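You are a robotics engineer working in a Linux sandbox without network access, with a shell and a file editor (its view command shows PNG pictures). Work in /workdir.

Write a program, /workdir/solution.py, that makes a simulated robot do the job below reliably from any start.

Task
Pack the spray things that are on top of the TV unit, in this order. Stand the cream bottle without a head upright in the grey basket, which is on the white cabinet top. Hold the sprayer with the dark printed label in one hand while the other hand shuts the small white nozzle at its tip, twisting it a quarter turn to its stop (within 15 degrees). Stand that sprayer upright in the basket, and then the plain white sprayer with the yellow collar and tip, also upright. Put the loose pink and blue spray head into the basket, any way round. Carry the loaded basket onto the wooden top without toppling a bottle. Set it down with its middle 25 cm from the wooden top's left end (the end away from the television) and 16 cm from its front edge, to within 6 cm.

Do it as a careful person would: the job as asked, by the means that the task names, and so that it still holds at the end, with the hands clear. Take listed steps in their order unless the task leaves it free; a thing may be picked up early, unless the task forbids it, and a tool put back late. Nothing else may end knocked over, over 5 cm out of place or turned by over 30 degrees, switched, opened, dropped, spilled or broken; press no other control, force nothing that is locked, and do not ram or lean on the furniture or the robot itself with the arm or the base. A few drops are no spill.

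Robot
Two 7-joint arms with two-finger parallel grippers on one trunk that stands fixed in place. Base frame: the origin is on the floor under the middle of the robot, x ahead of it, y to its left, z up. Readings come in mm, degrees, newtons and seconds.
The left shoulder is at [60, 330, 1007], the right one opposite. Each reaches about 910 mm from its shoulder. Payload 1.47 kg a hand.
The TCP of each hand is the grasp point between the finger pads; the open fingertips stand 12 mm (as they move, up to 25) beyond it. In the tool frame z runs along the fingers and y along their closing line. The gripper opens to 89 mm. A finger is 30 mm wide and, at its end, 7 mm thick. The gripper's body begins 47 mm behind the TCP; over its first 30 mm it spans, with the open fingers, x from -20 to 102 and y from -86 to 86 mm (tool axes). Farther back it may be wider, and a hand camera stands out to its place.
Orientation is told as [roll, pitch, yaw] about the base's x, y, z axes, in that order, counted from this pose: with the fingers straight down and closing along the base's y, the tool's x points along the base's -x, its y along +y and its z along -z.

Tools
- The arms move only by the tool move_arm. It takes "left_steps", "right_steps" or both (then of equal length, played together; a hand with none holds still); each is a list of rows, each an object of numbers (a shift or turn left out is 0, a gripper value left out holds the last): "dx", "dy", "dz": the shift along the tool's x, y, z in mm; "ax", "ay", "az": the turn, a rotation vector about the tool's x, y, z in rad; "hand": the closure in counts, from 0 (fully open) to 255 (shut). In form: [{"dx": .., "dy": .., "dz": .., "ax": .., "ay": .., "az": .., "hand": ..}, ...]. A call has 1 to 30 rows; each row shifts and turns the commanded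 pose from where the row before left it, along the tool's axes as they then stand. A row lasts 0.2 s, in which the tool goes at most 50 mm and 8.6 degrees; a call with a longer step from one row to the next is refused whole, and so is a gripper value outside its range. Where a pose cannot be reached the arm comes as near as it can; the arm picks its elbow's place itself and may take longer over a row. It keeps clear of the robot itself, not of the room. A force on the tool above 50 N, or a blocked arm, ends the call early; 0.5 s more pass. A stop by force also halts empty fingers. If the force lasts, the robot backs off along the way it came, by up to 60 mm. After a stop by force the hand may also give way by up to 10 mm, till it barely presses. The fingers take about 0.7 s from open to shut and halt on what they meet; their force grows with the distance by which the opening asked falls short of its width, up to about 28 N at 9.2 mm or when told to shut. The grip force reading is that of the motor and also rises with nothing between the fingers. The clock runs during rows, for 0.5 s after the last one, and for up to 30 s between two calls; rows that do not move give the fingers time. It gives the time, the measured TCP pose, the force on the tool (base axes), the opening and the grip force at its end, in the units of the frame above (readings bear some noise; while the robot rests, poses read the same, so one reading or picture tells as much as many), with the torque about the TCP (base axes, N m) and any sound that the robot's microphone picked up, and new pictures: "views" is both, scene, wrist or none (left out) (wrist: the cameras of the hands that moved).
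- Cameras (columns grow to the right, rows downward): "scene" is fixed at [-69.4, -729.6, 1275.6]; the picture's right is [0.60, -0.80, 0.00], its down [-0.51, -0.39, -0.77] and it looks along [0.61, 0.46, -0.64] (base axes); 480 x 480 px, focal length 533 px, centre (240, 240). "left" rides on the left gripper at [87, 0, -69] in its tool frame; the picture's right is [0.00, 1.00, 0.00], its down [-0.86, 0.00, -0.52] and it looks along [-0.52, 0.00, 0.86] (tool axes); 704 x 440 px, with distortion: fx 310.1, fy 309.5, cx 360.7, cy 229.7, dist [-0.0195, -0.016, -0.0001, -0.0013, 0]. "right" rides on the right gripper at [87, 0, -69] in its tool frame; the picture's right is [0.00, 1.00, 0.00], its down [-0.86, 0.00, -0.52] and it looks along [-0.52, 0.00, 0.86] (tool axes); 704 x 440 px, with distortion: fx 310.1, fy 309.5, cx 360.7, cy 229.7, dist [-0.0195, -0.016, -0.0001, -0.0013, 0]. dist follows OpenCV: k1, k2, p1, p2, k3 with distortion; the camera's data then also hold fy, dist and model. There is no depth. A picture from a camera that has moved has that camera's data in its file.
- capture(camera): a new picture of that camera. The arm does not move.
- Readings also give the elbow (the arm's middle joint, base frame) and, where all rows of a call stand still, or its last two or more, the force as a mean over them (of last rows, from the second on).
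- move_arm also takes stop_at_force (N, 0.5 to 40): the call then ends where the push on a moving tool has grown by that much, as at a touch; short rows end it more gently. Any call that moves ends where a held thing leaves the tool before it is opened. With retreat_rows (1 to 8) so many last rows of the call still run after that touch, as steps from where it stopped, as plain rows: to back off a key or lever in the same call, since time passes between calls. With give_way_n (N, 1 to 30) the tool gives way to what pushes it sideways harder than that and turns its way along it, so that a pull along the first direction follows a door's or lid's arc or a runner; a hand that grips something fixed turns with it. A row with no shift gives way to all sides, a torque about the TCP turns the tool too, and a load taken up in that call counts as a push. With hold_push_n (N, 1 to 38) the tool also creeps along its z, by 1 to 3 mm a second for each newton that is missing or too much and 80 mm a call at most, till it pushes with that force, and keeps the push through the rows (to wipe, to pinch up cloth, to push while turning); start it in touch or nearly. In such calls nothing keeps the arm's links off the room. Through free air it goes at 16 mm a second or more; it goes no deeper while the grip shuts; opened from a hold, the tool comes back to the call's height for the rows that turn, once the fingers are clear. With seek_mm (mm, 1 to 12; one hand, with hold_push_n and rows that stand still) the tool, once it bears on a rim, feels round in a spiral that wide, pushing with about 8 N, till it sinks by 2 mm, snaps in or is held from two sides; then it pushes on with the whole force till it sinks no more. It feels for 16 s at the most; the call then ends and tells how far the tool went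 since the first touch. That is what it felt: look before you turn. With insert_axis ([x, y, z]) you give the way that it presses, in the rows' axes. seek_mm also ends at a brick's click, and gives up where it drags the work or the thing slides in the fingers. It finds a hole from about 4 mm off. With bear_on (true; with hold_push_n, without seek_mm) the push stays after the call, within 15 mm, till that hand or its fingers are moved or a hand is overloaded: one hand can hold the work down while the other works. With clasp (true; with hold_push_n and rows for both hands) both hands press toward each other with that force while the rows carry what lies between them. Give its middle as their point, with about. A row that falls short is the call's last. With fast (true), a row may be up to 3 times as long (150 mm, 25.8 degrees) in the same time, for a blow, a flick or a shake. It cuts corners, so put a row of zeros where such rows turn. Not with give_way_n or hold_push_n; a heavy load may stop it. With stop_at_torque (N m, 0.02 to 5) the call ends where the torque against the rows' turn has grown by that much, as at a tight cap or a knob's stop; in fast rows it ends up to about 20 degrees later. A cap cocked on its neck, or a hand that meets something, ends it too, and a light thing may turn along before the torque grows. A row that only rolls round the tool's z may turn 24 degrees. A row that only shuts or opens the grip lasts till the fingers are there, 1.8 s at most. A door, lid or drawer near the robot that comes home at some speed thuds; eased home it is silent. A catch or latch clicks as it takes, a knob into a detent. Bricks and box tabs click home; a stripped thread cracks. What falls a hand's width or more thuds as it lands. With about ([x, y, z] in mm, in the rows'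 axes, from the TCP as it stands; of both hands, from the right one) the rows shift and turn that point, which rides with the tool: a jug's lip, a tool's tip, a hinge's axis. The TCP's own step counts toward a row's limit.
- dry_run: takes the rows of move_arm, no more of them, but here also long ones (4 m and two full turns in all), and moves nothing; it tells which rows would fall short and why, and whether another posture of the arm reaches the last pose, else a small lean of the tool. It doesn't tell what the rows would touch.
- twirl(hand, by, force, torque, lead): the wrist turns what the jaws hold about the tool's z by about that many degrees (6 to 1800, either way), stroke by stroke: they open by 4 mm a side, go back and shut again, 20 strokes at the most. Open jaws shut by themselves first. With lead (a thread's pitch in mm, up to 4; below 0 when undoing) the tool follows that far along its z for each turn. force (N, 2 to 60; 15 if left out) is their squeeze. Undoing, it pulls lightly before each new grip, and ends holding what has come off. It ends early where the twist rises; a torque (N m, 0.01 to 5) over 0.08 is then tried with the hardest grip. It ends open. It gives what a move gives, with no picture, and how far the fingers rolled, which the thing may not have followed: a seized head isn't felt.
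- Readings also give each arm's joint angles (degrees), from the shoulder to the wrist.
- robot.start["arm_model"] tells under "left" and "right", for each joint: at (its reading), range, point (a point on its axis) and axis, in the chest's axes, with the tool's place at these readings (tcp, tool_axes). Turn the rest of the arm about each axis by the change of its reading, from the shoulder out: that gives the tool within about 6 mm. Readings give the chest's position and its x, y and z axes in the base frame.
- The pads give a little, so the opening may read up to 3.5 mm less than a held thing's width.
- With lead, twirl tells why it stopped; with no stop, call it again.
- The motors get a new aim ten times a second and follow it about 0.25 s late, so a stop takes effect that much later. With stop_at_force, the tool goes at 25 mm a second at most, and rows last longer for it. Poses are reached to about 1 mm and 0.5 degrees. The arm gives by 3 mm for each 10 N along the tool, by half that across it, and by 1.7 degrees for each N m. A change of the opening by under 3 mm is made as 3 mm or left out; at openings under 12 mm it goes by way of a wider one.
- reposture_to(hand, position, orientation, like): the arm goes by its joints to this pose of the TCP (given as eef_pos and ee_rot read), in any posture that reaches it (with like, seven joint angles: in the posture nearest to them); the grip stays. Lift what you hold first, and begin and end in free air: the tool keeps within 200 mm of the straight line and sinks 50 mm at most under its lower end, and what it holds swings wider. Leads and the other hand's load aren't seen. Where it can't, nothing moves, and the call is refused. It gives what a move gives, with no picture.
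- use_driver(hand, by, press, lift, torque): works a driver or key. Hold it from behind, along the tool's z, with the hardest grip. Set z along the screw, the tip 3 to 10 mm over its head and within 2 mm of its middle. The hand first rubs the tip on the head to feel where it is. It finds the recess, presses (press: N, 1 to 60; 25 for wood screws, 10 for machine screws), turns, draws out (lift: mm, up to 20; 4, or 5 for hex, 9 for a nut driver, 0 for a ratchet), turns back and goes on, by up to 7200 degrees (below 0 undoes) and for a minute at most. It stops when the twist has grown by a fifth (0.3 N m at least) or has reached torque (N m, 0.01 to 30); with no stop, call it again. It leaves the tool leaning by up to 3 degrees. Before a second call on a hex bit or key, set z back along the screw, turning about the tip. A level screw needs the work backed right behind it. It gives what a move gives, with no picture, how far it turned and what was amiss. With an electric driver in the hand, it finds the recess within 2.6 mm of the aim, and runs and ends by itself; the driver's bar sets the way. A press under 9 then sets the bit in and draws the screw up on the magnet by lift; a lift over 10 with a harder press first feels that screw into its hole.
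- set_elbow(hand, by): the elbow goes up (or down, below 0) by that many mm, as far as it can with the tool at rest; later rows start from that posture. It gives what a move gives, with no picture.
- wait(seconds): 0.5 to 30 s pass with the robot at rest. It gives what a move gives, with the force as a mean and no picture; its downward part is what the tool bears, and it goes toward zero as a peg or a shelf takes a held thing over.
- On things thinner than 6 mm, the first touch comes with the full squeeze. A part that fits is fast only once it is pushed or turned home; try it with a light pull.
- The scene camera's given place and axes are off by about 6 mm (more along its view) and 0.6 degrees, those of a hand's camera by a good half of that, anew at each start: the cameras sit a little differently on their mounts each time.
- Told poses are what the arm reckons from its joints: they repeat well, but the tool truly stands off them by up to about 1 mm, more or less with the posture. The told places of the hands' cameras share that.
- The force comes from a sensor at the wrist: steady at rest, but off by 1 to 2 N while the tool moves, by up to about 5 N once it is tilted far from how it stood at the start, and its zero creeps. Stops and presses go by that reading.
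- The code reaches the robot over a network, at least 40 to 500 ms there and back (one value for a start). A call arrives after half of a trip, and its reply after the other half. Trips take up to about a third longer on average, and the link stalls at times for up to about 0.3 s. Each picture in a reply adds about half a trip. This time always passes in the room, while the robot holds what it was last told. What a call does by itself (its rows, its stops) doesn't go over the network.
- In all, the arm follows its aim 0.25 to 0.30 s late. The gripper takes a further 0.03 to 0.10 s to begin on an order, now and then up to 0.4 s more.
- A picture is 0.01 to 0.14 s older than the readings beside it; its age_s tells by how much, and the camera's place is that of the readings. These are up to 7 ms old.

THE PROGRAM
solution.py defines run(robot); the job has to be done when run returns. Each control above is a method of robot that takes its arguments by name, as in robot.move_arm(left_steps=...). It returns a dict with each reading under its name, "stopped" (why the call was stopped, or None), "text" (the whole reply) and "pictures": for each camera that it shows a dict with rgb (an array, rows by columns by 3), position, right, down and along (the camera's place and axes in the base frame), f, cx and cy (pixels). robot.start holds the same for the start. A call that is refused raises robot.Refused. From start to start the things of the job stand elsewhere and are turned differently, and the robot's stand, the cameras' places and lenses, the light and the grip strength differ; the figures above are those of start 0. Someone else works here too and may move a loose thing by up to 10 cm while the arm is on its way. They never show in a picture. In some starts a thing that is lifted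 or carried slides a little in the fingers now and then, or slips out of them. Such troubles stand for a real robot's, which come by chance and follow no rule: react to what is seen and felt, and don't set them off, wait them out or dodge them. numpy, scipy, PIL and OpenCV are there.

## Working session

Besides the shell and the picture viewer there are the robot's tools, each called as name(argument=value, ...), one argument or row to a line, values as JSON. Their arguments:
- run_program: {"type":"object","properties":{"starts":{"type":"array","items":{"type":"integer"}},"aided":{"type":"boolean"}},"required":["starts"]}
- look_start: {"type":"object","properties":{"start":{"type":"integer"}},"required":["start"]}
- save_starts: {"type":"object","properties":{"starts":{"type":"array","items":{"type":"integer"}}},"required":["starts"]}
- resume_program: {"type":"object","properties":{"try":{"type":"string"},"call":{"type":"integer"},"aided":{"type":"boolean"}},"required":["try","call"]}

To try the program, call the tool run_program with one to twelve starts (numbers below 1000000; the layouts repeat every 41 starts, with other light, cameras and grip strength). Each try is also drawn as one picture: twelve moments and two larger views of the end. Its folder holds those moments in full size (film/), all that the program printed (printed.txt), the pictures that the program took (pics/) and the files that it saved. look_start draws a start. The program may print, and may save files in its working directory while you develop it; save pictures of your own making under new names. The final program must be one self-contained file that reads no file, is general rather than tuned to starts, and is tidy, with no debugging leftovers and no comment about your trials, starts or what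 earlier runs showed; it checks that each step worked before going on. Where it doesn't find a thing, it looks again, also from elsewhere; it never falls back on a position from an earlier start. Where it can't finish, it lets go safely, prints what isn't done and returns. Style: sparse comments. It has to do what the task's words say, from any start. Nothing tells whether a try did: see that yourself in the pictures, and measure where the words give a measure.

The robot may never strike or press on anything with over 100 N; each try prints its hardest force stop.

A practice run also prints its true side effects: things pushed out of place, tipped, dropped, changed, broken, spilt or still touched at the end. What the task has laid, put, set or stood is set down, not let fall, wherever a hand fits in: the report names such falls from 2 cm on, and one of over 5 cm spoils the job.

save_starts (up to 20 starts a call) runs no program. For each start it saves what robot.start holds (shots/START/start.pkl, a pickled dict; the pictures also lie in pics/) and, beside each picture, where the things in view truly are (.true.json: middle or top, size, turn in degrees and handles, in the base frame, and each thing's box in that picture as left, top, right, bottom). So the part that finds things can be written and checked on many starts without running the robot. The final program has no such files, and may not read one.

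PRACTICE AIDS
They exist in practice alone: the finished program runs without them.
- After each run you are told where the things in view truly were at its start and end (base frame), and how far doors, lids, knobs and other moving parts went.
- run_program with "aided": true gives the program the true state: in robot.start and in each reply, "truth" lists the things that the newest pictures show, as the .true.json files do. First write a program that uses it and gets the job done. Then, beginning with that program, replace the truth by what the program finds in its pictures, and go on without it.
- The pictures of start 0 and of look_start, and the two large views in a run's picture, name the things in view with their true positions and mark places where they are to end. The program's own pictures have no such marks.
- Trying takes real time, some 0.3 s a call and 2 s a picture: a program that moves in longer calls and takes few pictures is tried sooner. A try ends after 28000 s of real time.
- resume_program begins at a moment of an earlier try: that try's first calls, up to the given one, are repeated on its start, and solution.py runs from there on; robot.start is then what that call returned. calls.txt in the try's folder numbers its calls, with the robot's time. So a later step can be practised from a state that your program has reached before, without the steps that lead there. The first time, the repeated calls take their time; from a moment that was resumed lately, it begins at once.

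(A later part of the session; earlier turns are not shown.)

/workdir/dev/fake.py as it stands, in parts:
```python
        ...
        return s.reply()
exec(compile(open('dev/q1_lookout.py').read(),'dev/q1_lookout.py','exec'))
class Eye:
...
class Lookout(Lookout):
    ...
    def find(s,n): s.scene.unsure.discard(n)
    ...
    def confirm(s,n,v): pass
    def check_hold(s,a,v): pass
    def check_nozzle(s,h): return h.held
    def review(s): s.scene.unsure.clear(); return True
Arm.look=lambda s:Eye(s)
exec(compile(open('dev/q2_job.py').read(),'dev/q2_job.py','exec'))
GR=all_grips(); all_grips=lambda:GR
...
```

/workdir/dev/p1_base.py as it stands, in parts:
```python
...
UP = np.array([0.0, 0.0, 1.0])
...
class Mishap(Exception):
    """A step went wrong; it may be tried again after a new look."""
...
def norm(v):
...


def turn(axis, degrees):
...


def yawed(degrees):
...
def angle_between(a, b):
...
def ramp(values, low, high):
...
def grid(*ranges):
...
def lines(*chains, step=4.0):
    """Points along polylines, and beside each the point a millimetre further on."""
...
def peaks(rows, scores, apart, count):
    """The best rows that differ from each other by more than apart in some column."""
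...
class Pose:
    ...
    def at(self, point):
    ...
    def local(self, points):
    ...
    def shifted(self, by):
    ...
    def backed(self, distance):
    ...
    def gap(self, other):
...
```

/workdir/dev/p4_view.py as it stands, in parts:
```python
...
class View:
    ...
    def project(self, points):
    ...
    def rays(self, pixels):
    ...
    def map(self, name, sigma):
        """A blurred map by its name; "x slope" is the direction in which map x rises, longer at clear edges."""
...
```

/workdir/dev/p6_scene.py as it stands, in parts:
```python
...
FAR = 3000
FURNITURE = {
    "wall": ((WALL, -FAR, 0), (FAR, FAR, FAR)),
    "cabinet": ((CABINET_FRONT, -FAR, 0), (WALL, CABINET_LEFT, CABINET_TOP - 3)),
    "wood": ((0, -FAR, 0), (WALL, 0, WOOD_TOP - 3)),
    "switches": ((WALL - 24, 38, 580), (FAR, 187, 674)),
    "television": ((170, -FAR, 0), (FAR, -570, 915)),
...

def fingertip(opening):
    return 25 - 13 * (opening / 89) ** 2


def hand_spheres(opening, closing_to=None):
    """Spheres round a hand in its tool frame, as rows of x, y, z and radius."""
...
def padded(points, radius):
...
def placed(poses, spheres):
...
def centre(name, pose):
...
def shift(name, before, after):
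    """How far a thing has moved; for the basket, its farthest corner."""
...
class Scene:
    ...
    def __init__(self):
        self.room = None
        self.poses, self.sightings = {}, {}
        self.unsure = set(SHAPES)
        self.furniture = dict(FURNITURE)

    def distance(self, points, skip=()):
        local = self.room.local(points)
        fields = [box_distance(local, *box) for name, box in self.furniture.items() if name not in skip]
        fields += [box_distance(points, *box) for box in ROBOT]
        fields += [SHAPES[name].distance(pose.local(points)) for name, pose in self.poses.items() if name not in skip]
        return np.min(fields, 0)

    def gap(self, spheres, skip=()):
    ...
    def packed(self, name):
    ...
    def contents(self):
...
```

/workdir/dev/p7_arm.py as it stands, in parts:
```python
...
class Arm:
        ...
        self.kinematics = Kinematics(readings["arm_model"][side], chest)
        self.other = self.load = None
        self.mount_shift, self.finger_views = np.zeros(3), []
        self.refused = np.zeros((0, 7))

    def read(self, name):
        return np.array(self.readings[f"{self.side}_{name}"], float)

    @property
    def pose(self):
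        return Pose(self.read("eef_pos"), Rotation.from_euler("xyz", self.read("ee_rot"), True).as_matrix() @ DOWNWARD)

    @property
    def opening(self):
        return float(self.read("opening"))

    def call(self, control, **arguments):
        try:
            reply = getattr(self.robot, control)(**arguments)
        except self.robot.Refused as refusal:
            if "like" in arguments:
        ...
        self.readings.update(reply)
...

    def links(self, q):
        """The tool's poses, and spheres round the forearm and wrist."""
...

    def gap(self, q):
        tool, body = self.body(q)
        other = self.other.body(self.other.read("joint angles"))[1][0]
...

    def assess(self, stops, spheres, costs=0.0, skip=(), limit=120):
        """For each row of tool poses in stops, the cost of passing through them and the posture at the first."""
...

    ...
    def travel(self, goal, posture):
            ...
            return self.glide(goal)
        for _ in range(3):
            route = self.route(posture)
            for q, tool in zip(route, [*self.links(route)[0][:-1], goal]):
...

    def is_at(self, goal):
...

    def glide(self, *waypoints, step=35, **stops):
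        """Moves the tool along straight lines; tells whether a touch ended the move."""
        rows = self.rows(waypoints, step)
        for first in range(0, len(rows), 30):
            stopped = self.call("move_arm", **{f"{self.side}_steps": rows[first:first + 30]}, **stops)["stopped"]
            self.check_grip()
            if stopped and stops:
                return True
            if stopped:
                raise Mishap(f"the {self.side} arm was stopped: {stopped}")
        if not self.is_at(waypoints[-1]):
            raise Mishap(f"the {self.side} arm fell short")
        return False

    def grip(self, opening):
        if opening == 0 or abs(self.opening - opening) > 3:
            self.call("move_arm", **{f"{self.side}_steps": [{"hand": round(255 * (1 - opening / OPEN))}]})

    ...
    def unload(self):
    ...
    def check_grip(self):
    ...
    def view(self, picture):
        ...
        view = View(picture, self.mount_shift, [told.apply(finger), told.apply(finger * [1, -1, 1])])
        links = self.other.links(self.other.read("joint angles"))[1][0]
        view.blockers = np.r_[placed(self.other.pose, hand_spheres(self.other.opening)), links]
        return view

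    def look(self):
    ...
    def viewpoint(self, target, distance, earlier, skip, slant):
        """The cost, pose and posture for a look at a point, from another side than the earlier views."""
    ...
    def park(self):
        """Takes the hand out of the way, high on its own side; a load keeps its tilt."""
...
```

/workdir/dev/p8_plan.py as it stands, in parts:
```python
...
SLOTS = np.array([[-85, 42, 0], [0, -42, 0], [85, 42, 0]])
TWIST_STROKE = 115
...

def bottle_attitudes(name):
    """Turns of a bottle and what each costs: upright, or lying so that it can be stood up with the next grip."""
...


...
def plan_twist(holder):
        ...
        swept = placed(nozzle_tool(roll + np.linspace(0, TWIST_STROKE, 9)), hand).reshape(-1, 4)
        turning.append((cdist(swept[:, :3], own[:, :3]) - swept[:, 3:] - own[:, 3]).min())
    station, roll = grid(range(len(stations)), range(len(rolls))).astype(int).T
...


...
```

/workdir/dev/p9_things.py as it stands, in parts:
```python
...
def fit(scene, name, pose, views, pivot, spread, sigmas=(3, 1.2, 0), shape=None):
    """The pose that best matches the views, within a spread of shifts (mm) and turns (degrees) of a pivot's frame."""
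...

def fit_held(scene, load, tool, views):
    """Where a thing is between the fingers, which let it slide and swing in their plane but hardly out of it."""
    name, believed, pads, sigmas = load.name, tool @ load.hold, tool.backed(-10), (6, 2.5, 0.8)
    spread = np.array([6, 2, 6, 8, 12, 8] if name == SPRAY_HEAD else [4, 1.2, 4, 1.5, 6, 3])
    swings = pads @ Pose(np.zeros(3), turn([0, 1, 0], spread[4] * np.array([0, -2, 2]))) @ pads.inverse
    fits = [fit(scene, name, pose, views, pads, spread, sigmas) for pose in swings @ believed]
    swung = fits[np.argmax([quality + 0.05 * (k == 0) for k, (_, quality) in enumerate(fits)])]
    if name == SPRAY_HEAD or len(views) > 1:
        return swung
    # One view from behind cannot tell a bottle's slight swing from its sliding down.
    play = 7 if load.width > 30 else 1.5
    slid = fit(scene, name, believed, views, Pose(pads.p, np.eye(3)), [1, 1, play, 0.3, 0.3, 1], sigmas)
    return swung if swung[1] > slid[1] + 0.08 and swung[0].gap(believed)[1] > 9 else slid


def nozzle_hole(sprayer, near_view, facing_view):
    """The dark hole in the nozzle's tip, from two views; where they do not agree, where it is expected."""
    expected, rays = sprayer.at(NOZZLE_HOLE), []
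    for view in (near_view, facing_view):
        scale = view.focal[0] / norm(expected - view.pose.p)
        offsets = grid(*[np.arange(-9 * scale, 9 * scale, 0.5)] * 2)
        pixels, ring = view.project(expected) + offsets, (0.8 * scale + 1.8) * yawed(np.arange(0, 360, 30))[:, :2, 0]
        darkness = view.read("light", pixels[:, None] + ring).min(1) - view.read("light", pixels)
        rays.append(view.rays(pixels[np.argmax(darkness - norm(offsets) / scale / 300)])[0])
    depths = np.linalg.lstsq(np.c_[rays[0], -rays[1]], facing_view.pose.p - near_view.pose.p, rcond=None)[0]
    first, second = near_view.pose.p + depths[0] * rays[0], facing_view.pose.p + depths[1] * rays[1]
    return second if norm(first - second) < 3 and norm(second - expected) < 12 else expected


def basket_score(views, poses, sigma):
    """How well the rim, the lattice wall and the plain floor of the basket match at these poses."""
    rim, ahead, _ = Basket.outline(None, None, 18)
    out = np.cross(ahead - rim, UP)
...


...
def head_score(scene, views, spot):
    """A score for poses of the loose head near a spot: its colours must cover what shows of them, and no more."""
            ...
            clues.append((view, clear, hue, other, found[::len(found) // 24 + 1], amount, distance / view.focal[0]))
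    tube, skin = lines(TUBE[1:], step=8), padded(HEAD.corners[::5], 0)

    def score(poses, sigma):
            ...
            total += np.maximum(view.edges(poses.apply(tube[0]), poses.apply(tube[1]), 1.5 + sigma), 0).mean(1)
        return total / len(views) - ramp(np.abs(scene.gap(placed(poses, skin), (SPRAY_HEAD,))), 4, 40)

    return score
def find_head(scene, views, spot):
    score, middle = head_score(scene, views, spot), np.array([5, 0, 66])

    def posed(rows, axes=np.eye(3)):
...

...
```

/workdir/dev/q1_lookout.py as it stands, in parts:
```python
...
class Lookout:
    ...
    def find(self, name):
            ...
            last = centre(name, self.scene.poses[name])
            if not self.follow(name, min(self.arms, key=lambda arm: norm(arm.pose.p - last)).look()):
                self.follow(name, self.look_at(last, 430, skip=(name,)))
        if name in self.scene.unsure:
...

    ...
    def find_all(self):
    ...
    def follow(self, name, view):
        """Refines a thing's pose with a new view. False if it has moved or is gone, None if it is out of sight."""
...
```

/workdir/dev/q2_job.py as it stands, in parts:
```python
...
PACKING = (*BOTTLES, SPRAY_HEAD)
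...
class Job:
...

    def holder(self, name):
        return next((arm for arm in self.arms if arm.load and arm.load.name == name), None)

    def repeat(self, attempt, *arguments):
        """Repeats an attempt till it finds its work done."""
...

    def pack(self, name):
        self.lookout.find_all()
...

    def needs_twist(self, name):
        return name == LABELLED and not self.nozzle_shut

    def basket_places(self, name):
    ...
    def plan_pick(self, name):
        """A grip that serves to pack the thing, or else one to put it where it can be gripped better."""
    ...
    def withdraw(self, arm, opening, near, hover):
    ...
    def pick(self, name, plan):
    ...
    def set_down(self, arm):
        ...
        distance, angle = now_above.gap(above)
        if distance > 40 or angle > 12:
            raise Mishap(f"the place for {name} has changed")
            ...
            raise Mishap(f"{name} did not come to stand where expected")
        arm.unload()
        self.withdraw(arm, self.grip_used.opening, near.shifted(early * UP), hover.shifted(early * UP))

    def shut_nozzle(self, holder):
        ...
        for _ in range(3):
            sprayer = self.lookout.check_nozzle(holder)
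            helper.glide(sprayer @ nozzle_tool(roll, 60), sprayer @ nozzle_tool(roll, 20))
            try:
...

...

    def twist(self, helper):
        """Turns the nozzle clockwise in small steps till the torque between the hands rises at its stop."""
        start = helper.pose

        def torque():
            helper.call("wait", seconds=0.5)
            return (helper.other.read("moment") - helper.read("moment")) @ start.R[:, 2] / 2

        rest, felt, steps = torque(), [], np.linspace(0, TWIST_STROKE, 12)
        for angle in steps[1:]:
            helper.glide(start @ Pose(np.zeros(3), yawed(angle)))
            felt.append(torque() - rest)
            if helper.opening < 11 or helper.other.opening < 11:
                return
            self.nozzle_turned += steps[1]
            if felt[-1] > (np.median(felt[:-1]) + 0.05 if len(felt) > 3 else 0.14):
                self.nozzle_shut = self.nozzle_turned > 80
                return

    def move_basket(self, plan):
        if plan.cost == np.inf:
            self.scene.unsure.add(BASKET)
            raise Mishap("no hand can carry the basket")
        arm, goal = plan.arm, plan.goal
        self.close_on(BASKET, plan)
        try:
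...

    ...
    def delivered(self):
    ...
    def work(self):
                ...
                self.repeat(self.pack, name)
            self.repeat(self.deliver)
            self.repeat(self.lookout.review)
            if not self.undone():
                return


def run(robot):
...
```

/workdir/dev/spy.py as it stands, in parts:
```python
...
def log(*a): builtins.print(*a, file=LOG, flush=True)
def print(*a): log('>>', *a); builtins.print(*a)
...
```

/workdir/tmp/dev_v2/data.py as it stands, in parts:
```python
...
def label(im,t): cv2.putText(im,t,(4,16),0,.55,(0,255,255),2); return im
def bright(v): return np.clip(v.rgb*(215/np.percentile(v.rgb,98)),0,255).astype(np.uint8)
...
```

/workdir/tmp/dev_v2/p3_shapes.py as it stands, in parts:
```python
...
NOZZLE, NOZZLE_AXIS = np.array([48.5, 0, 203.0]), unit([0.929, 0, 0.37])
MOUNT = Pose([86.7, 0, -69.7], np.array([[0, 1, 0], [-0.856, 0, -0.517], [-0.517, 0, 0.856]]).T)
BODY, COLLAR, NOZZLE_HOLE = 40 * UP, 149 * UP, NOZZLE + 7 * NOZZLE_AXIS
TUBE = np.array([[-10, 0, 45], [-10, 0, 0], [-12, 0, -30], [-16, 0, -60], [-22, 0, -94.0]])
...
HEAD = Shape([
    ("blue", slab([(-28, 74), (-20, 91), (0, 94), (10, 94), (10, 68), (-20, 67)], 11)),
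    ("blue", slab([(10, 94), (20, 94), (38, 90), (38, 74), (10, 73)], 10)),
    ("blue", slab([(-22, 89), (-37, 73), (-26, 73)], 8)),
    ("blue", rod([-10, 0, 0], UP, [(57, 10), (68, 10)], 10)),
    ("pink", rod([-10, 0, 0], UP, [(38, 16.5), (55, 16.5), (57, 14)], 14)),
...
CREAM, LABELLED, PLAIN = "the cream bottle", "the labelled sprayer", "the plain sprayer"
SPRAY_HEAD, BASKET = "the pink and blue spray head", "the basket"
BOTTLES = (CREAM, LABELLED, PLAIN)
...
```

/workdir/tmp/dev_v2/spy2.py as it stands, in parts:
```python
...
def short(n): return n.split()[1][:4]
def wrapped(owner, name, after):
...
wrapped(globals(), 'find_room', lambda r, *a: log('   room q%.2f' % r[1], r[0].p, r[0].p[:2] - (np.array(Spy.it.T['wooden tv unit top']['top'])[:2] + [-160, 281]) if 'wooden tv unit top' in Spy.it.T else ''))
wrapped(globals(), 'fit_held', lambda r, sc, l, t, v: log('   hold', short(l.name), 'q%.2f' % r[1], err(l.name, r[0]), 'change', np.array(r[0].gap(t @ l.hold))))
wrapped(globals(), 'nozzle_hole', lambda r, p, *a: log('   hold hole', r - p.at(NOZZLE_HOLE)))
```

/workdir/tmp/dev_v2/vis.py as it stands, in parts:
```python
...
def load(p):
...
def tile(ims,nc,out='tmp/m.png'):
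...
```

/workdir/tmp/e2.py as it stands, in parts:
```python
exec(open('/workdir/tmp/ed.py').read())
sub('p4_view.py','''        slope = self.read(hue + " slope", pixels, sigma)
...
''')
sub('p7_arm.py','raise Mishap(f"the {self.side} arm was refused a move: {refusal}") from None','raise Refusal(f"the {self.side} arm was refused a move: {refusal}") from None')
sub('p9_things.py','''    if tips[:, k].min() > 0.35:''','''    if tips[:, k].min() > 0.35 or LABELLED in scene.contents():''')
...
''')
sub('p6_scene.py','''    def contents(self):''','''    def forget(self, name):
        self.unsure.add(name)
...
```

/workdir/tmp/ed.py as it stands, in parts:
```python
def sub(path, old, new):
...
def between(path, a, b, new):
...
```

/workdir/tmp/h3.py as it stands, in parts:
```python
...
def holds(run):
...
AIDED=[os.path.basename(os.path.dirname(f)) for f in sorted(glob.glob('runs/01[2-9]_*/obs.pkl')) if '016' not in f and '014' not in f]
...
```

```bash
cd /workdir; cat > tmp/h7.py <<'EOF'
exec(open('/workdir/tmp/h3.py').read())
np.set_printoptions(precision=1,suppress=True,linewidth=200)
ims=[]; E=[]
for run in AIDED:
    for h in [h for h in holds(run) if len(h.views)==2][:1]:
        bel=h.tool@h.prior; t=h.true.at(NOZZLE_HOLE); F=np.c_[NOZZLE_AXIS,[0,1,0],np.cross(NOZZLE_AXIS,[0,1,0])]; F=h.true.R@F
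        hole=nozzle_hole(bel,*h.views); e0=(bel.at(NOZZLE_HOLE)-t)@F; e1=(hole-t)@F
        print(run[4:],'prior',e0,'hole',e1 if norm(e1-e0)>0 else 'NOT FOUND'); E.append((e0,e1))
        if norm(e1-e0)==0 or len(ims)<4:
            for v in h.views:
                c=v.project(t); im=cv2.resize(cv2.getRectSubPix(bright(v),(70,70),tuple(map(float,c))),(210,210),interpolation=cv2.INTER_CUBIC)
                cv2.circle(im,(105,105),14,(0,255,0),1); ims.append(label(im,run[4:]))
E=np.array(E); print('mean',E.mean(0),'std',E.std(0)); tile(ims[:12],6)
EOF
python3 tmp/h7.py
```

```text
start24 prior [-0.6 -0.8 -0. ] hole [ 0.3 -1.2  0.2]
start29 prior [ 1.3 -0.2  0.2] hole [ 2.6 -1.8  0.9]
start34 prior [0.5 0.4 0.4] hole [0.2 1.  1. ]
start73 prior [ 0.8  1.2 -1. ] hole [ 0.3  0.3 -0.3]
start2 prior [ 0.9 -0.7 -0.9] hole [0.6 0.7 0.6]
start5 prior [-0.2 -1.6 -0.3] hole [0.3 0.5 1. ]
start6 prior [ 2.8  1.  -0.9] hole [ 1.5  1.4 -0.7]
start8 prior [ 0.7 -0.2 -0.3] hole [0.1 0.4 0. ]
start9 prior [ 0.4  0.5 -0.6] hole NOT FOUND
start10 prior [2.1 1.5 0.2] hole [ 1.5  0.4 -0.2]
start11 prior [-0.4 -0.1  0.3] hole [0.2 1.  1.4]
start12 prior [ 1.1 -1.1 -0.4] hole [-0.5  0.9  0.6]
start3 prior [ 0.7 -0.7  0.2] hole [-0.1  2.   1.1]
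start7 prior [-0.7  0.2  0.1] hole [-0.4  0.5  0.2]
start63 prior [ 0.7 -1.   0.2] hole [0.1 0.9 1.2]
start64 prior [-0.8 -1.2  0.2] hole [0.2 0.6 1.4]
start67 prior [ 1.4  0.2 -0.4] hole NOT FOUND
start68 prior [ 1.7 -0.7 -0.8] hole [-2.4  0.4 -8.5]
start69 prior [ 1.3 -0.8 -0.2] hole [ 1.  -0.3  0.4]
start71 prior [ 0.3 -0.8  0. ] hole [-0.3  1.   1. ]
start72 prior [ 0.6  0.1 -0.3] hole [-0.2  2.   1.7]
start76 prior [ 0.9  1.2 -0.2] hole [0.3 1.  0.9]
start77 prior [ 1.1 -0.2 -0.1] hole [0.2 0.7 0.5]
start78 prior [ 1.4 -0.5 -0.3] hole NOT FOUND
mean [[ 0.7 -0.2 -0.2]
 [ 0.4  0.5  0.1]] std [[0.9 0.8 0.4]
 [0.9 0.8 1.9]]
```

View /workdir/tmp/m.png

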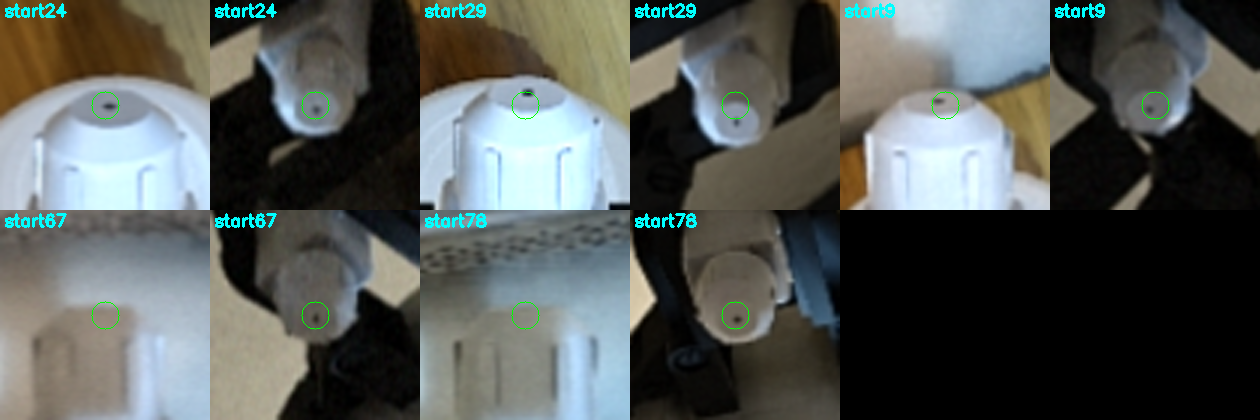

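```bash
cd /workdir; cp -r dev tmp/dev_v3; cat tmp/ed.py; cat > tmp/e3.py <<'EOF'
exec(open('/workdir/tmp/ed.py').read())
between('dev/p9_things.py','def fit_held(','def basket_score(','''def fit_held(scene, load, tool, views):
    """A thing's pose between the fingers, how well it matches, and by how much better than where it was gripped."""
    name, believed, pads, sigmas = load.name, tool @ load.hold, tool.backed(-10), (6, 2.5, 0.8)
    spread, swings = ([6, 2, 6, 8, 12, 8], [0, -24, 24]) if name == SPRAY_HEAD else ([4, 1.2, 4, 1.5, 6, 3], [0, -12, 12])
    starts = pads @ Pose(np.zeros(3), turn([0, 1, 0], swings)) @ pads.inverse @ believed
    if name == SPRAY_HEAD and len(views) > 1:
        # The loose head may also roll about its round tube or collar.
        axis = Pose(believed.local(pads.p) * [load.width < 8, 0, 1] + TUBE[0] * [load.width >= 8, 0, 0], np.eye(3))
        swing, roll = grid(np.arange(-48, 49, 12), np.arange(0, 360, 15)).T
        rolled = believed @ axis @ Pose(np.zeros(3), yawed(roll)) @ axis.inverse
        poses = pads @ Pose(np.zeros(3), turn([0, 1, 0], swing)) @ pads.inverse @ rolled
        scores = head_score(scene, views, centre(name, believed))(poses, 3)
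        best = peaks(np.c_[swing, roll, range(len(roll))], scores, [13, 31, FAR], 3)[:, 2].astype(int)
        starts = [believed, *poses[best]]
    pose, quality = max((fit(scene, name, start, views, pads, spread, sigmas) for start in starts), key=lambda each: each[1])
    return pose, quality, quality - fit(scene, name, believed, views, pads, [1, 1, 1, 0.3, 0.3, 0.3], sigmas[1:])[1]


def nozzle_offset(sprayer, view):
    """How far the dark hole in the nozzle's tip lies from where it is expected, across a view that faces it."""
    expected = sprayer.at(NOZZLE_HOLE)
    scale = view.focal[0] / norm(expected - view.pose.p)
    offsets = grid(*[np.arange(-7 * scale, 7 * scale, 0.5)] * 2)
    pixels, ring = view.project(expected) + offsets, (0.8 * scale + 1.8) * yawed(np.arange(0, 360, 30))[:, :2, 0]
    darkness = view.read("light", pixels[:, None] + ring).min(1) - view.read("light", pixels)
    k = np.argmax(darkness - norm(offsets) / scale / 300)
    ray, axis = view.rays(pixels[k])[0], sprayer.R @ NOZZLE_AXIS
    hole = view.pose.p + ray * ((expected - view.pose.p) @ axis) / (ray @ axis)
    return (hole - expected) * (darkness[k] > 0.03)


''')
sub('dev/p9_things.py','''    tube, skin = lines(TUBE[1:], step=8), padded(HEAD.corners[::5], 0)
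''','''    tube = lines(TUBE[1:], step=8)
''')
sub('dev/p9_things.py','''        return total / len(views) - ramp(np.abs(scene.gap(placed(poses, skin), (SPRAY_HEAD,))), 4, 40)
''','''        return total / len(views)
''')
sub('dev/p9_things.py','''    score, middle = head_score(scene, views, spot), np.array([5, 0, 66])
''','''    colours, middle, skin = head_score(scene, views, spot), np.array([5, 0, 66]), padded(HEAD.corners[::5], 0)

    def score(poses, sigma):
        return colours(poses, sigma) - ramp(np.abs(scene.gap(placed(poses, skin), (SPRAY_HEAD,))), 4, 40)
''')
EOF
python3 tmp/e3.py; cat > tmp/h7.py <<'EOF'
exec(open('/workdir/tmp/h3.py').read())
np.set_printoptions(precision=1,suppress=True,linewidth=200)
E=[]; rng=np.random.default_rng(0)
for run in AIDED:
    for h in [h for h in holds(run) if len(h.views)==2][:1]:
        t=h.true.at(NOZZLE_HOLE); F=h.true.R@np.c_[NOZZLE_AXIS,[0,1,0],np.cross(NOZZLE_AXIS,[0,1,0])]; row=[]
        for off in ([0,0,0],[0,0,5],[0,0,-5],[3,0,3],[-3,0,-3]):
            bel=(h.tool@h.prior).shifted(F@off); o=nozzle_offset(bel,h.views[1]); row.append(((bel.at(NOZZLE_HOLE)+o-t)@F)[1:])
        E.append(row); print(run[4:],*row) if np.abs(row).max()>2.5 else 0
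E=np.array(E); print('mean',*E.mean(0),'\nstd',*E.std(0))
EOF
python3 tmp/h7.py
```

```text
def sub(path, old, new):
    path='/workdir/dev/'+path; s=open(path).read(); assert s.count(old)==1,(path,old,s.count(old)); open(path,'w').write(s.replace(old,new))
def between(path, a, b, new):
    path='/workdir/dev/'+path; s=open(path).read(); i=s.index(a); j=s.index(b,i+1) if b else len(s); open(path,'w').write(s[:i]+new+s[j:])Traceback (most recent call last):
  File "/workdir/tmp/e3.py", line 2, in <module>
    between('dev/p9_things.py','def fit_held(','def basket_score(','''def fit_held(scene, load, tool, views):
    ~~~~~~~^^^^^^^^^^^^^^^^^^^^^^^^^^^^^^^^^^^^^^^^^^^^^^^^^^^^^^^^^^^^^^^^^^^^^^^^^^^^^^^^^^^^^^^^^^^^^^^^^^
        """A thing's pose between the fingers, how well it matches, and by how much better than where it was gripped."""
        ^^^^^^^^^^^^^^^^^^^^^^^^^^^^^^^^^^^^^^^^^^^^^^^^^^^^^^^^^^^^^^^^^^^^^^^^^^^^^^^^^^^^^^^^^^^^^^^^^^^^^^^^^^^^^^^^
    ...<28 lines>...
    
    
    ''')
    ^^^^
  File "<string>", line 4, in between
FileNotFoundError: [Errno 2] No such file or directory: '/workdir/dev/dev/p9_things.py'
Traceback (most recent call last):
  File "/workdir/tmp/h7.py", line 8, in <module>
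    bel=(h.tool@h.prior).shifted(F@off); o=nozzle_offset(bel,h.views[1]); row.append(((bel.at(NOZZLE_HOLE)+o-t)@F)[1:])
                                           ^^^^^^^^^^^^^
NameError: name 'nozzle_offset' is not defined
```

```bash
cd /workdir; sed -i "s#'dev/p9#'p9#" tmp/e3.py; python3 tmp/e3.py && python3 tmp/h7.py
```

```text
start24 [-1.5  0.5] [-1.5  0.5] [-1.5  0.3] [ 0.  -0.3] [-3.1  1.3]
start29 [-2.7  1.2] [0.5 8.9] [-2.6  1.3] [-1.   0.3] [-4.3  2.1]
start34 [1.5 1. ] [1.4 0.9] [1.2 1.1] [2.9 0.1] [-0.5  1.9]
start6 [ 1.8 -1.2] [ 1.8 -1.1] [ 1.9 -1.1] [ 3.5 -2.1] [ 0.4 -0.1]
start9 [ 1.2 -0. ] [5.4 7.8] [ 1.4 -0.1] [3.9 6.4] [2.8 1.3]
start11 [0.9 1.7] [0.8 1.7] [0.7 1.7] [2.5 0.7] [-0.9  2.8]
start12 [ 1.7 -0.1] [ 1.7 -0. ] [1.9 0. ] [ 3.1 -0.8] [0.3 0.8]
start3 [2.4 1. ] [2.6 0.9] [2.4 0.9] [ 3.9 -0.2] [0.9 1.9]
start63 [1.1 1.2] [1.  1.2] [1.2 1.1] [2.5 0.3] [-0.4  2.1]
start64 [0.3 1.7] [0.5 1.9] [0.3 1.7] [1.8 0.9] [-1.2  2.7]
start68 [-0.7 -0.1] [-0.7  0.1] [ 2.9 -7.5] [1.1 0.4] [ 1.2 -8.2]
start71 [1.2 1. ] [1.4 0.8] [1.3 1. ] [ 2.9 -0. ] [-0.4  1.7]
start72 [2.3 1.4] [2.4 1.5] [2.3 1.5] [3.9 0.7] [0.8 2.5]
start76 [1.5 0.5] [1.5 0.7] [1.3 0.7] [ 2.9 -0.4] [-0.   1.5]
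start77 [1.  0.2] [1.  0.1] [1.1 0.1] [ 2.8 -0.8] [-0.5  1.1]
mean [0.6 0.5] [0.9 1.1] [0.8 0.2] [ 2.  -0.1] [-0.5  1.1] 
std [1.2 0.7] [1.3 2.3] [1.2 1.8] [1.5 1.5] [1.4 2.1]
```

```bash
cd /workdir; cat > tmp/e4.py <<'EOF'
exec(open('/workdir/tmp/ed.py').read())
between('p9_things.py','def nozzle_offset(','def basket_score(','')
sub('p3_shapes.py','BODY, COLLAR, NOZZLE_HOLE = 40 * UP, 149 * UP, NOZZLE + 7 * NOZZLE_AXIS','BODY, COLLAR = 40 * UP, 149 * UP')
# the other arm as an obstacle
sub('p6_scene.py','''        self.furniture = dict(FURNITURE)
''','''        self.furniture, self.busy_arm = dict(FURNITURE), None
''')
sub('p6_scene.py','''        return np.min(fields, 0)
''','''        if self.busy_arm is not None:
            fields.append(past_spheres(points, self.busy_arm))
        return np.min(fields, 0)
''')
sub('p6_scene.py','''def fingertip(''','''def past_spheres(points, spheres):
    return (cdist(points.reshape(-1, 3), spheres[:, :3]) - spheres[:, 3]).min(1).reshape(points.shape[:-1])


def fingertip(''')
between('p7_arm.py','    def gap(self, q):','    def assess(','''    @property
    def spheres(self):
        return self.body(self.read("joint angles"))[1][0]

    def gap(self, q):
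        tool, body = self.body(q)
        apart = past_spheres(body[..., :3], self.other.spheres) - body[..., 3]
        return tool, np.minimum(self.scene.gap(body), apart.min(1))

''')
sub('p8_plan.py','''turning.append((cdist(swept[:, :3], own[:, :3]) - swept[:, 3:] - own[:, 3]).min())''','''turning.append((past_spheres(swept[:, :3], own) - swept[:, 3]).min())''')
sub('p7_arm.py','''        links = self.other.links(self.other.read("joint angles"))[1][0]
        view.blockers = np.r_[placed(self.other.pose, hand_spheres(self.other.opening)), links]
        return view
''','''        view.blockers = self.other.bare_spheres
        return view
''')
sub('p7_arm.py','''    def gap(self, q):
''','''    @property
    def bare_spheres(self):
        return np.r_[placed(self.pose, hand_spheres(self.opening)), self.links(self.read("joint angles"))[1][0]]

    def gap(self, q):
''')
sub('p7_arm.py','''    @property
    def spheres(self):
        return self.body(self.read("joint angles"))[1][0]

''','')
sub('p7_arm.py','''past_spheres(body[..., :3], self.other.spheres) - body''','''past_spheres(body[..., :3], self.other.body(self.other.read("joint angles"))[1][0]) - body''')
sub('q1_lookout.py','''            if not self.follow(name, min(self.arms, key=lambda arm: norm(arm.pose.p - last)).look()):
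''','''            nearest = min((arm for arm in self.arms if not arm.load), key=lambda arm: norm(arm.pose.p - last))
            if not self.follow(name, nearest.look()):
''')
between('q1_lookout.py','    def check_hold(','    def review(','''    def side_view(self, holder):
        """A view of what a hand holds by the other hand, if that can get one."""
        helper, target = holder.other, centre(holder.load.name, holder.held)
        self.scene.busy_arm = holder.bare_spheres
        try:
            cost, tool, posture = helper.viewpoint(target, 300, (), (), 65)
        finally:
            self.scene.busy_arm = None
        if cost == np.inf:
            return []
        helper.travel(tool, posture)
        view = helper.look()
        helper.park()
        return [view]

    def check_hold(self, arm, views):
        """Finds out whether a thing has slid in a hand; it then hides what lies behind it in these views."""
        name = arm.load.name
        pose, quality, gain = fit_held(self.scene, arm.load, arm.pose, views)
        if len(views) == 1 and (name == SPRAY_HEAD or gain > 0.05 and shift(name, arm.held, pose) > 7):
            views = views + self.side_view(arm)
            pose, quality, gain = fit_held(self.scene, arm.load, arm.pose, views)
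        if quality > 0.3 and gain > (0.2 if len(views) == 1 else 0.02 if name == SPRAY_HEAD else 0.08):
            arm.load.hold = arm.pose.inverse @ pose
        for view in views:
            view.blockers = np.r_[view.blockers, placed(arm.held, arm.load.spheres + [0, 0, 0, 10])]

''')
sub('q2_job.py','''            sprayer = self.lookout.check_nozzle(holder)
''','''            self.lookout.check_hold(holder, [holder.look(), helper.look()])
            sprayer = holder.held
''')
between('q2_job.py','    def twist(self','    def move_basket(','''    def twist(self, helper):
        """Turns the nozzle clockwise, yielding sideways, till the torque between the hands rises at its stop."""
        holder, step = helper.other, TWIST_STROKE / 11

        def between_hands(reading):
            return (holder.read(reading) - helper.read(reading)) / 2

        def torque():
            helper.call("wait", seconds=0.5)
            return between_hands("moment") @ helper.pose.R[:, 2]

        rest, felt = torque(), []
        for _ in range(11):
            push = between_hands("contact_force")
            give = -0.3 * (push - np.clip(push, -1.5, 1.5))
            helper.glide(helper.pose.shifted(np.clip(give, -2, 2)) @ Pose(np.zeros(3), yawed(step)))
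            felt.append(torque() - rest)
            if helper.opening < 11 or holder.opening < 11:
                return
            self.nozzle_turned += step
            if felt[-1] > (np.median(felt[:-1]) + 0.05 if len(felt) > 3 else 0.14):
                self.nozzle_shut = self.nozzle_turned > 80
                return

''')
between('q2_job.py','    def pack(self','    def needs_twist(','''    def pack(self, last):
        """Packs the next thing that is due, up to the given one."""
        self.lookout.find_all()
        if not self.holder():
            name = self.due(last)
            if name is None:
                return True
            self.pick(name, self.plan_pick(name))
        holder = self.holder()
        if self.needs_twist(holder.load.name) and self.grip_used is self.grips[LABELLED][0]:
            self.shut_nozzle(holder)
        self.set_down(holder)
        return False

    def due(self, last):
        """The first thing that is not packed yet, or else the bottle in the basket that leaves no room for it."""
        for name in PACKING[:PACKING.index(last) + 1]:
            self.lookout.find(name)
            if self.needs_twist(name) or not self.scene.packed(name):
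                return name if np.isfinite(self.basket_places(name)[1]).any() else worst_seated(self.scene, name)
        return None

''')
sub('q2_job.py','''    def holder(self, name):
        return next((arm for arm in self.arms if arm.load and arm.load.name == name), None)
''','''    def holder(self):
        return next((arm for arm in self.arms if arm.load), None)
''')
between('q2_job.py','        if distance > 40 or angle > 12:','        arm.unload()\n        self.withdraw(arm, self.grip_used.opening, near.shifted','''        if distance > 40 or angle > 12 or self.scene.gap(placed(tool, self.grip_used.spheres)) < 0:
            raise Mishap(f"the place for {name} has changed")
        arm.glide(now_above)
        touched = arm.glide(tool.shifted(30 * UP), step=10, stop_at_force=3.5) \\
            or arm.glide(tool.shifted(-26 * UP), step=3, stop_at_force=3)
        early = arm.pose.p[2] - tool.p[2]
        if early > 27 or not (touched or name == SPRAY_HEAD):
            arm.glide(now_above, step=25)
            self.scene.unsure.update([BASKET, *self.scene.contents()])
            raise Mishap(f"{name} did not come to rest where expected")
''')
sub('q2_job.py','''            self.repeat(self.deliver)
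            self.repeat(self.lookout.review)
''','''            self.repeat(self.lookout.review)
            if all(self.scene.packed(name) for name in PACKING) and not self.delivered():
                self.repeat(self.deliver)
                self.repeat(self.lookout.review)
''')
sub('q2_job.py','for _ in range(3):\n            for name in PACKING','for _ in range(4):\n            for name in PACKING')
sub('p8_plan.py','''def bottle_attitudes(''','''def worst_seated(scene, newcomer):
    """The bottle in the basket that has toppled or is farthest from its slot; the newcomer if there is none."""
    names = [name for name in scene.contents() if name in BOTTLES and name != newcomer]
    if not names:
        return newcomer
    inside = scene.poses[BASKET].local(np.array([scene.poses[name].p for name in names]))
    misses = min((cdist(inside, slots).min(1) for slots in (SLOTS, -SLOTS)), key=np.sum)
    return names[np.argmax(misses + [FAR * (not scene.packed(name)) for name in names])]


def bottle_attitudes(''')
sub('spy2.py',"""log('   hold', short(l.name), 'q%.2f' % r[1], err""","""log('   hold', short(l.name), len(v), 'q%.2f g%.2f' % r[1:], err""")
sub('spy2.py',"""wrapped(globals(), 'nozzle_hole', lambda r, p, *a: log('   hold hole', r - p.at(NOZZLE_HOLE)))\n""","")
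EOF
python3 tmp/e4.py && dev/build.sh spy; cat dev/fake.py; grep -n "NoArm\|_A" dev/*.py | head
```

```text
# offline kinematic stand-in for the robot, with true places instead of vision
exec(open('/workdir/dev/off.py').read())
def true_poses(T):
    P={}
    for n,k in ((CREAM,'spray bottle'),(LABELLED,'garden sprayer'),(PLAIN,'triggerless sprayer')):
        if k in T: P[n]=Pose(np.array(T[k]['centre'])-[0,0,77],yawed(90))
    P[BASKET]=Pose([*T['basket']['centre'][:2],420],yawed(T['basket']['yaw']))
    return P
def head_truth(T):
    h=T['pink and blue spray head']; n=T.get('pink and blue spray head nozzle'); t=T.get('pink and blue spray head trigger')
    if n and t:
        X=unit(n['axis']); Y=unit(t['axis']); Y=unit(Y-X*(X@Y)); return Pose(h['centre'],np.c_[X,Y,np.cross(X,Y)])
class Fake:
    class Refused(Exception): pass
    def __init__(s,i):
        s.start=start(i); s.s=dict(s.start); s.t=0; s.legs=0; s.worst=99; s.roll=0
    def bind(s,job): s.job=job; s.A={a.side:a for a in job.arms}
    def setq(s,h,q):
        P=s.A[h].kinematics.forward(q[None])[0][0]
        s.s[h+'_joint angles']=q; s.s[h+'_eef_pos']=P.p; s.s[h+'_ee_rot']=Rotation.from_matrix(P.R@DOWNWARD).as_euler('xyz',True)
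    def reply(s,stopped=None): s.s['stopped']=stopped; return dict(s.s)
    def reposture_to(s,hand,position,orientation,like):
        g=Pose([position],[Rotation.from_euler('xyz',orientation,True).as_matrix()@DOWNWARD])
        q,ok=s.A[hand].kinematics.solve(g,[like]); assert ok[0]; s.setq(hand,q[0]); s.legs+=1; s.t+=3; return s.reply()
    def wait(s,seconds): s.t+=seconds; return s.reply()
    def capture(s,camera): return s.reply()
    def move_arm(s,stop_at_force=None,**k):
        (key,rows),=k.items(); h=key.split('_')[0]; a=s.A[h]; P=a.pose; q=a.read('joint angles'); s.t+=.7+.2*len(rows)
        if 'hand' in rows[0]:
            w=OPEN*(1-rows[0]['hand']/255); s.roll=0; s.s[h+'_moment']=np.zeros(3)
            s.s[h+'_opening']=w or (14.5 if a.other.load else s.width); return s.reply()
        for r in rows:
            P=P@Pose([r['dx'],r['dy'],r['dz']],Rotation.from_rotvec([r['ax'],r['ay'],r['az']]).as_matrix())
            q=a.kinematics.solve(stack([P]),[q])[0][0]; s.setq(h,q)
            if a.other.load and a.opening==14.5:
                s.roll+=np.degrees(r['az']); s.s[h+'_moment']=-P.R[:,2]*2*(0.035+0.007*max(0,s.roll-92))
            if stop_at_force and a.load:
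                held=P@a.load.hold; low=held.apply(SHAPES[a.load.name].corners)[:,2].min()
                if low<(a.scene.surface if a.load.name==BASKET else a.scene.ground)(held.p)+1: return s.reply('force')
        return s.reply()
exec(compile(open('dev/q1_lookout.py').read(),'dev/q1_lookout.py','exec'))
class Eye:
    def __init__(s,a): s.pose=a.pose@MOUNT
class Lookout(Lookout):
    def __init__(s,scene,arms): s.scene,s.arms,s.doubts=scene,arms,{}
    def survey(s):
        s.scene.room=Pose(np.array(s.T['wooden tv unit top']['top'])*[1,1,0]+[-160,281,0],np.eye(3))
        for spot in SURVEY: s.look_at(s.scene.room.at([*spot,WOOD_TOP]),500)
        for n,p in s.P.items(): s.scene.put(n,p)
        s.look_at(centre(SPRAY_HEAD,s.P[SPRAY_HEAD]),330)
        return True
    def find(s,n): s.scene.unsure.discard(n)
    def seek(s,n): s.scene.unsure.discard(n)
    def confirm(s,n,v): pass
    def check_hold(s,a,v): pass
    def check_nozzle(s,h): return h.held
    def review(s): s.scene.unsure.clear(); return True
Arm.look=lambda s:Eye(s)
exec(compile(open('dev/q2_job.py').read(),'dev/q2_job.py','exec'))
GR=all_grips(); all_grips=lambda:GR
def why(scene,sph,skip=()):
    pts,r=sph[...,:3],sph[...,3]; L=scene.room.local(pts); d={n:box_distance(L,*b)-r for n,b in scene.furniture.items()}
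    d['robot']=np.min([box_distance(pts,*b) for b in ROBOT],0)-r
    d.update({n:SHAPES[n].distance(p.local(pts))-r for n,p in scene.poses.items()})
    return {n[-12:]:(int(v.min()),int(v.reshape(-1,v.shape[-1]).min(0).argmin())) for n,v in d.items() if v.min()<22 and n not in skip}
def play(i,change=None,verbose=False):
    r=Fake(i); job=Job(r); r.bind(job); T=truth(i); job.lookout.T=T
    P=true_poses(T); H=pickle.load(open('tmp/heads.pkl','rb'))[i]; P[SPRAY_HEAD]=Pose(*H)
    if change: change(P,job,Pose(np.array(T['wooden tv unit top']['top'])*[1,1,0]+[-160,281,0],np.eye(3)))
    job.lookout.P=P; notes=[]; t0=time.time()
    close=job.close_on
    def close_on(name,plan):
        r.width=plan.grips.width; t=job.scene.poses[name]@plan.grips.tools[plan.index]
        (name not in BOTTLES or plan.cost>2.5 or plan.arm.side=='left') and notes.append('%s %s w%d c%.1f h%d t%d'%(name.split()[1][:3],plan.arm.side[0],r.width,plan.cost,bearing(t.R[:,2]),180-t.tilt)); return close(name,plan)
    job.close_on=close_on
    if verbose: verbose(job)
    try: job.work(); job.tidy_up()
    except Mishap as e: notes.append('STOP %s'%e)
    left=job.undone()
    print(i,left or 'ok','|'.join(notes),'legs',r.legs,'sim %d cpu %d'%(r.t,time.time()-t0),flush=True); return job
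if __name__=='__main__':
    for i in map(int,sys.argv[1:]): play(i)
dev/data.py:5:class NoArm:
dev/data.py:9:O.other=NoArm(); O.finger_views=[0]*3
dev/data.py:37:    tile([label(cv2.resize(bright(r.view),None,fx=.55,fy=.55,interpolation=cv2.INTER_AREA),'%d %s %s'%(r.n,r.cam[0],r.why[-22:])) for r in R[a:b]],4)
dev/ds.py:25:    return im if out is None else cv2.resize(im,(out,out),interpolation=cv2.INTER_AREA)
dev/e3.py:8:        b.jump('left',camera_at(c+[0,0,20]-(d+110)*R@CAMERA_AXIS,R),True)
dev/e3.py:13:        b.jump('right',camera_at(c+[0,0,40]-(d+110)*R@CAMERA_AXIS,R),True)
dev/p3_shapes.py:8:NOZZLE, NOZZLE_AXIS = np.array([48.5, 0, 203.0]), unit([0.929, 0, 0.37])
dev/p3_shapes.py:93:TIP = rod(NOZZLE, NOZZLE_AXIS, [(-6, 7.2), (3.5, 7.2), (6.5, 4.5)], 12)
dev/p8_plan.py:252:    axes = aim(180, angle_between(NOZZLE_AXIS, UP), 180) @ yawed(roll)
dev/rec.py:3:class _A:
```

```bash
cd /workdir; cat > tmp/e5.py <<'EOF'
exec(open('/workdir/tmp/ed.py').read())
between('p7_arm.py','    def glide(self','    def grip(self','''    def glide(self, *waypoints, step=35, **stops):
        """Moves the tool along straight lines; tells whether a touch ended the move."""
        for remaining in (waypoints, waypoints[-1:]):
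            rows = self.rows(remaining, step)
            for first in range(0, len(rows), 30):
                stopped = self.call("move_arm", **{f"{self.side}_steps": rows[first:first + 30]}, **stops)["stopped"]
                self.check_grip()
                if stopped and stops:
                    return True
                if stopped:
                    raise Mishap(f"the {self.side} arm was stopped: {stopped}")
            if self.is_at(waypoints[-1]):
                return False
        raise Mishap(f"the {self.side} arm fell short")

''')
sub('fake.py','''    def check_hold(s,a,v): pass
    def check_nozzle(s,h): return h.held
''','''    def check_hold(s,a,v):
        if len(v)==1 and (a.load.name==SPRAY_HEAD or os.environ.get('ALL')):
            w=s.side_view(a); t=centre(a.load.name,a.held)
            s.notes.append('side '+('s%d d%d'%(angle_between(w[0].pose.p-t,UP),norm(w[0].pose.p-t)) if w else 'NONE'))
''')
sub('fake.py','notes=[];','job.lookout.notes=notes=[];')
EOF
python3 tmp/e5.py; export OMP_NUM_THREADS=1; (python3 dev/fake.py $(seq 0 2 39) > tmp/f0.txt 2>&1 & python3 dev/fake.py $(seq 1 2 39) > tmp/f1.txt 2>&1; wait); cat tmp/f0.txt tmp/f1.txt | cut -c1-190
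```

```text
Setback: the basket was in the way of the pink and blue spray head.
0 ok cre l w37 c0.2 h-60 t35|bas l w3 c1.9 h93 t13|pin l w4 c2.9 h-67 t13|side s62 d300|bas l w3 c8.2 h168 t13|bas r w3 c0.3 h0 t13 legs 30 sim 257 cpu 18
2 ok pin l w4 c3.1 h-72 t16|side s69 d300|bas r w3 c0.8 h65 t13 legs 27 sim 203 cpu 15
4 ok cre l w37 c0.3 h-60 t35|pin r w4 c2.8 h2 t35|side s69 d300|bas r w3 c0.6 h0 t13 legs 25 sim 201 cpu 15
6 ok pin r w4 c0.5 h-22 t30|side s69 d300|bas r w3 c1.4 h92 t13 legs 25 sim 198 cpu 16
8 ok cre l w37 c0.4 h-45 t45|pin r w4 c0.5 h-42 t21|side s69 d300|bas r w3 c1.7 h98 t13 legs 24 sim 195 cpu 16
Setback: the basket was in the way of the pink and blue spray head.
10 ok bas l w3 c0.2 h0 t13|pin l w16 c5.6 h-8 t29|side s62 d300|bas r w3 c6.7 h66 t32 legs 29 sim 235 cpu 19
12 ok cre l w37 c0.2 h-60 t35|pin l w4 c0.6 h-42 t29|side s62 d300|bas r w3 c1.2 h86 t13 legs 25 sim 199 cpu 22
14 ok cre l w37 c0.3 h-45 t35|pin l w4 c5.6 h-34 t33|side s69 d300|bas r w3 c1.8 h101 t13 legs 26 sim 201 cpu 15
16 ok cre l w37 c0.2 h-60 t35|pin l w4 c3.3 h-14 t22|side s69 d300|bas r w3 c0.2 h0 t13 legs 25 sim 200 cpu 16
18 ok cre l w37 c0.3 h-45 t35|pin l w4 c4.0 h5 t32|side s62 d300|bas r w3 c1.5 h96 t13 legs 26 sim 202 cpu 18
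20 ok pin r w4 c3.6 h3 t34|side s69 d300|bas r w3 c0.2 h0 t13 legs 26 sim 203 cpu 17
22 ok cre l w37 c0.3 h-60 t35|pin l w4 c3.3 h9 t18|side s69 d300|bas r w3 c1.0 h76 t13 legs 27 sim 204 cpu 17
24 ok cre l w37 c0.3 h-120 t35|pin r w4 c1.9 h130 t20|side s69 d300|bas r w3 c0.5 h-6 t13 legs 26 sim 204 cpu 19
26 ok cre l w37 c0.3 h-45 t45|pin l w4 c0.9 h-55 t38|side s62 d300|bas r w3 c2.1 h42 t20 legs 27 sim 204 cpu 18
Setback: the basket was in the way of the pink and blue spray head.
28 ok cre l w37 c0.3 h-75 t35|bas r w3 c0.0 h58 t13|pin r w4 c2.6 h35 t34|side s69 d300|bas r w3 c2.5 h58 t13 legs 26 sim 222 cpu 21
30 ok cre l w37 c0.2 h-60 t35|pin r w4 c3.0 h24 t44|side s69 d300|bas r w3 c0.3 h0 t13 legs 25 sim 201 cpu 16
Setback: the basket was in the way of the pink and blue spray head.
32 ok bas l w3 c0.1 h6 t13|pin r w16 c8.8 h6 t29|side s62 d300|pin l w4 c0.5 h-65 t29|side s62 d300|bas r w3 c1.0 h55 t20 legs 32 sim 261 cpu 29
Setback: the basket was in the way of the pink and blue spray head.
34 ok cre l w37 c0.1 h-45 t45|bas l w3 c1.5 h0 t13|pin l w16 c4.5 h-6 t27|side s62 d300|bas r w3 c2.5 h48 t20 legs 29 sim 233 cpu 18
36 ok pin l w4 c2.8 h-9 t22|side s62 d300|bas r w3 c0.4 h0 t13 legs 27 sim 206 cpu 19
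38 ok cre l w37 c0.1 h-45 t35|pin r w4 c4.2 h58 t56|side s69 d300|bas r w3 c0.2 h0 t13 legs 23 sim 194 cpu 14
Setback: the basket was in the way of the pink and blue spray head.
1 ok cre l w37 c0.2 h-45 t35|bas l w3 c0.8 h83 t13|pin l w4 c2.6 h-8 t33|side s69 d300|bas r w3 c2.4 h127 t13 legs 27 sim 224 cpu 21
3 ok pin r w4 c2.2 h5 t26|side s69 d300|bas r w3 c2.1 h97 t13 legs 23 sim 193 cpu 13
5 ok pin r w4 c4.1 h8 t35|side s69 d300|bas r w3 c0.3 h0 t13 legs 26 sim 203 cpu 12
Setback: the basket was in the way of the pink and blue spray head.
7 ok cre l w37 c0.1 h-60 t35|bas r w3 c0.2 h-5 t13|pin r w55 c9.8 h-25 t45|side s49 d300|pin r w4 c3.0 h-50 t13|side s69 d300|bas r w3 c1.2 h-19 t13 legs 30 sim 257 cpu 22
9 ok cre l w37 c0.3 h-105 t35|pin l w4 c0.7 h12 t20|side s62 d300|bas r w3 c1.1 h80 t13 legs 27 sim 207 cpu 19
11 ok pin r w4 c3.4 h10 t38|side s69 d300|bas r w3 c1.2 h84 t13 legs 25 sim 198 cpu 14
Setback: the basket was in the way of the pink and blue spray head.
13 ok cre l w37 c0.7 h-45 t45|bas l w3 c0.1 h74 t13|pin l w4 c2.3 h-34 t37|side s62 d300|bas r w3 c1.3 h25 t20 legs 27 sim 222 cpu 21
15 ok cre l w37 c0.3 h-45 t45|pin r w4 c0.4 h55 t19|side s69 d300|bas r w3 c2.1 h94 t13 legs 24 sim 194 cpu 18
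Setback: the basket was in the way of the pink and blue spray head.
17 ok bas l w3 c0.7 h87 t13|pin l w16 c3.9 h18 t17|side s69 d300|bas r w3 c1.6 h87 t13 legs 27 sim 222 cpu 26
19 ok pin r w4 c1.4 h14 t29|side s69 d300|bas r w3 c1.7 h96 t13 legs 26 sim 202 cpu 18
21 ok cre l w37 c0.3 h-60 t45|pin r w4 c0.3 h79 t25|side s54 d300|bas r w3 c1.3 h91 t13 legs 24 sim 195 cpu 22
23 ok cre l w37 c0.2 h-60 t35|pin r w4 c6.8 h18 t40|side s69 d300|bas r w3 c2.9 h96 t13 legs 24 sim 196 cpu 17
25 ok pin l w4 c1.3 h14 t20|side s62 d300|bas r w3 c2.2 h111 t13 legs 27 sim 206 cpu 18
27 ok cre l w37 c0.5 h-45 t45|pin l w4 c0.5 h-43 t19|side s62 d300|bas r w3 c0.4 h-11 t13 legs 26 sim 203 cpu 18
29 ok cre l w37 c0.8 h-120 t45|pin r w4 c0.4 h108 t37|side s69 d300|bas r w3 c1.5 h88 t13 legs 24 sim 196 cpu 20
31 ok cre l w37 c0.4 h-60 t35|pin r w4 c0.6 h1 t17|side s69 d300|bas r w3 c2.0 h107 t13 legs 24 sim 196 cpu 16
33 ok pin l w16 c6.4 h-9 t23|side s69 d300|bas r w3 c8.0 h91 t13|bas r w3 c2.3 h-48 t20 legs 26 sim 222 cpu 16
35 ok cre l w37 c0.2 h-45 t35|pin r w4 c0.3 h-23 t12|side s69 d300|bas r w3 c0.4 h0 t13 legs 23 sim 194 cpu 20
37 ok cre r w37 c2.6 h-30 t35|lab r w19 c2.6 h89 t41|pin l w4 c2.9 h-8 t18|side s62 d300|bas r w3 c1.9 h51 t20 legs 28 sim 207 cpu 14
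39 ok cre l w37 c0.2 h-45 t35|pin r w4 c0.6 h37 t24|side s69 d300|bas r w3 c1.5 h79 t13 legs 23 sim 190 cpu 18
```

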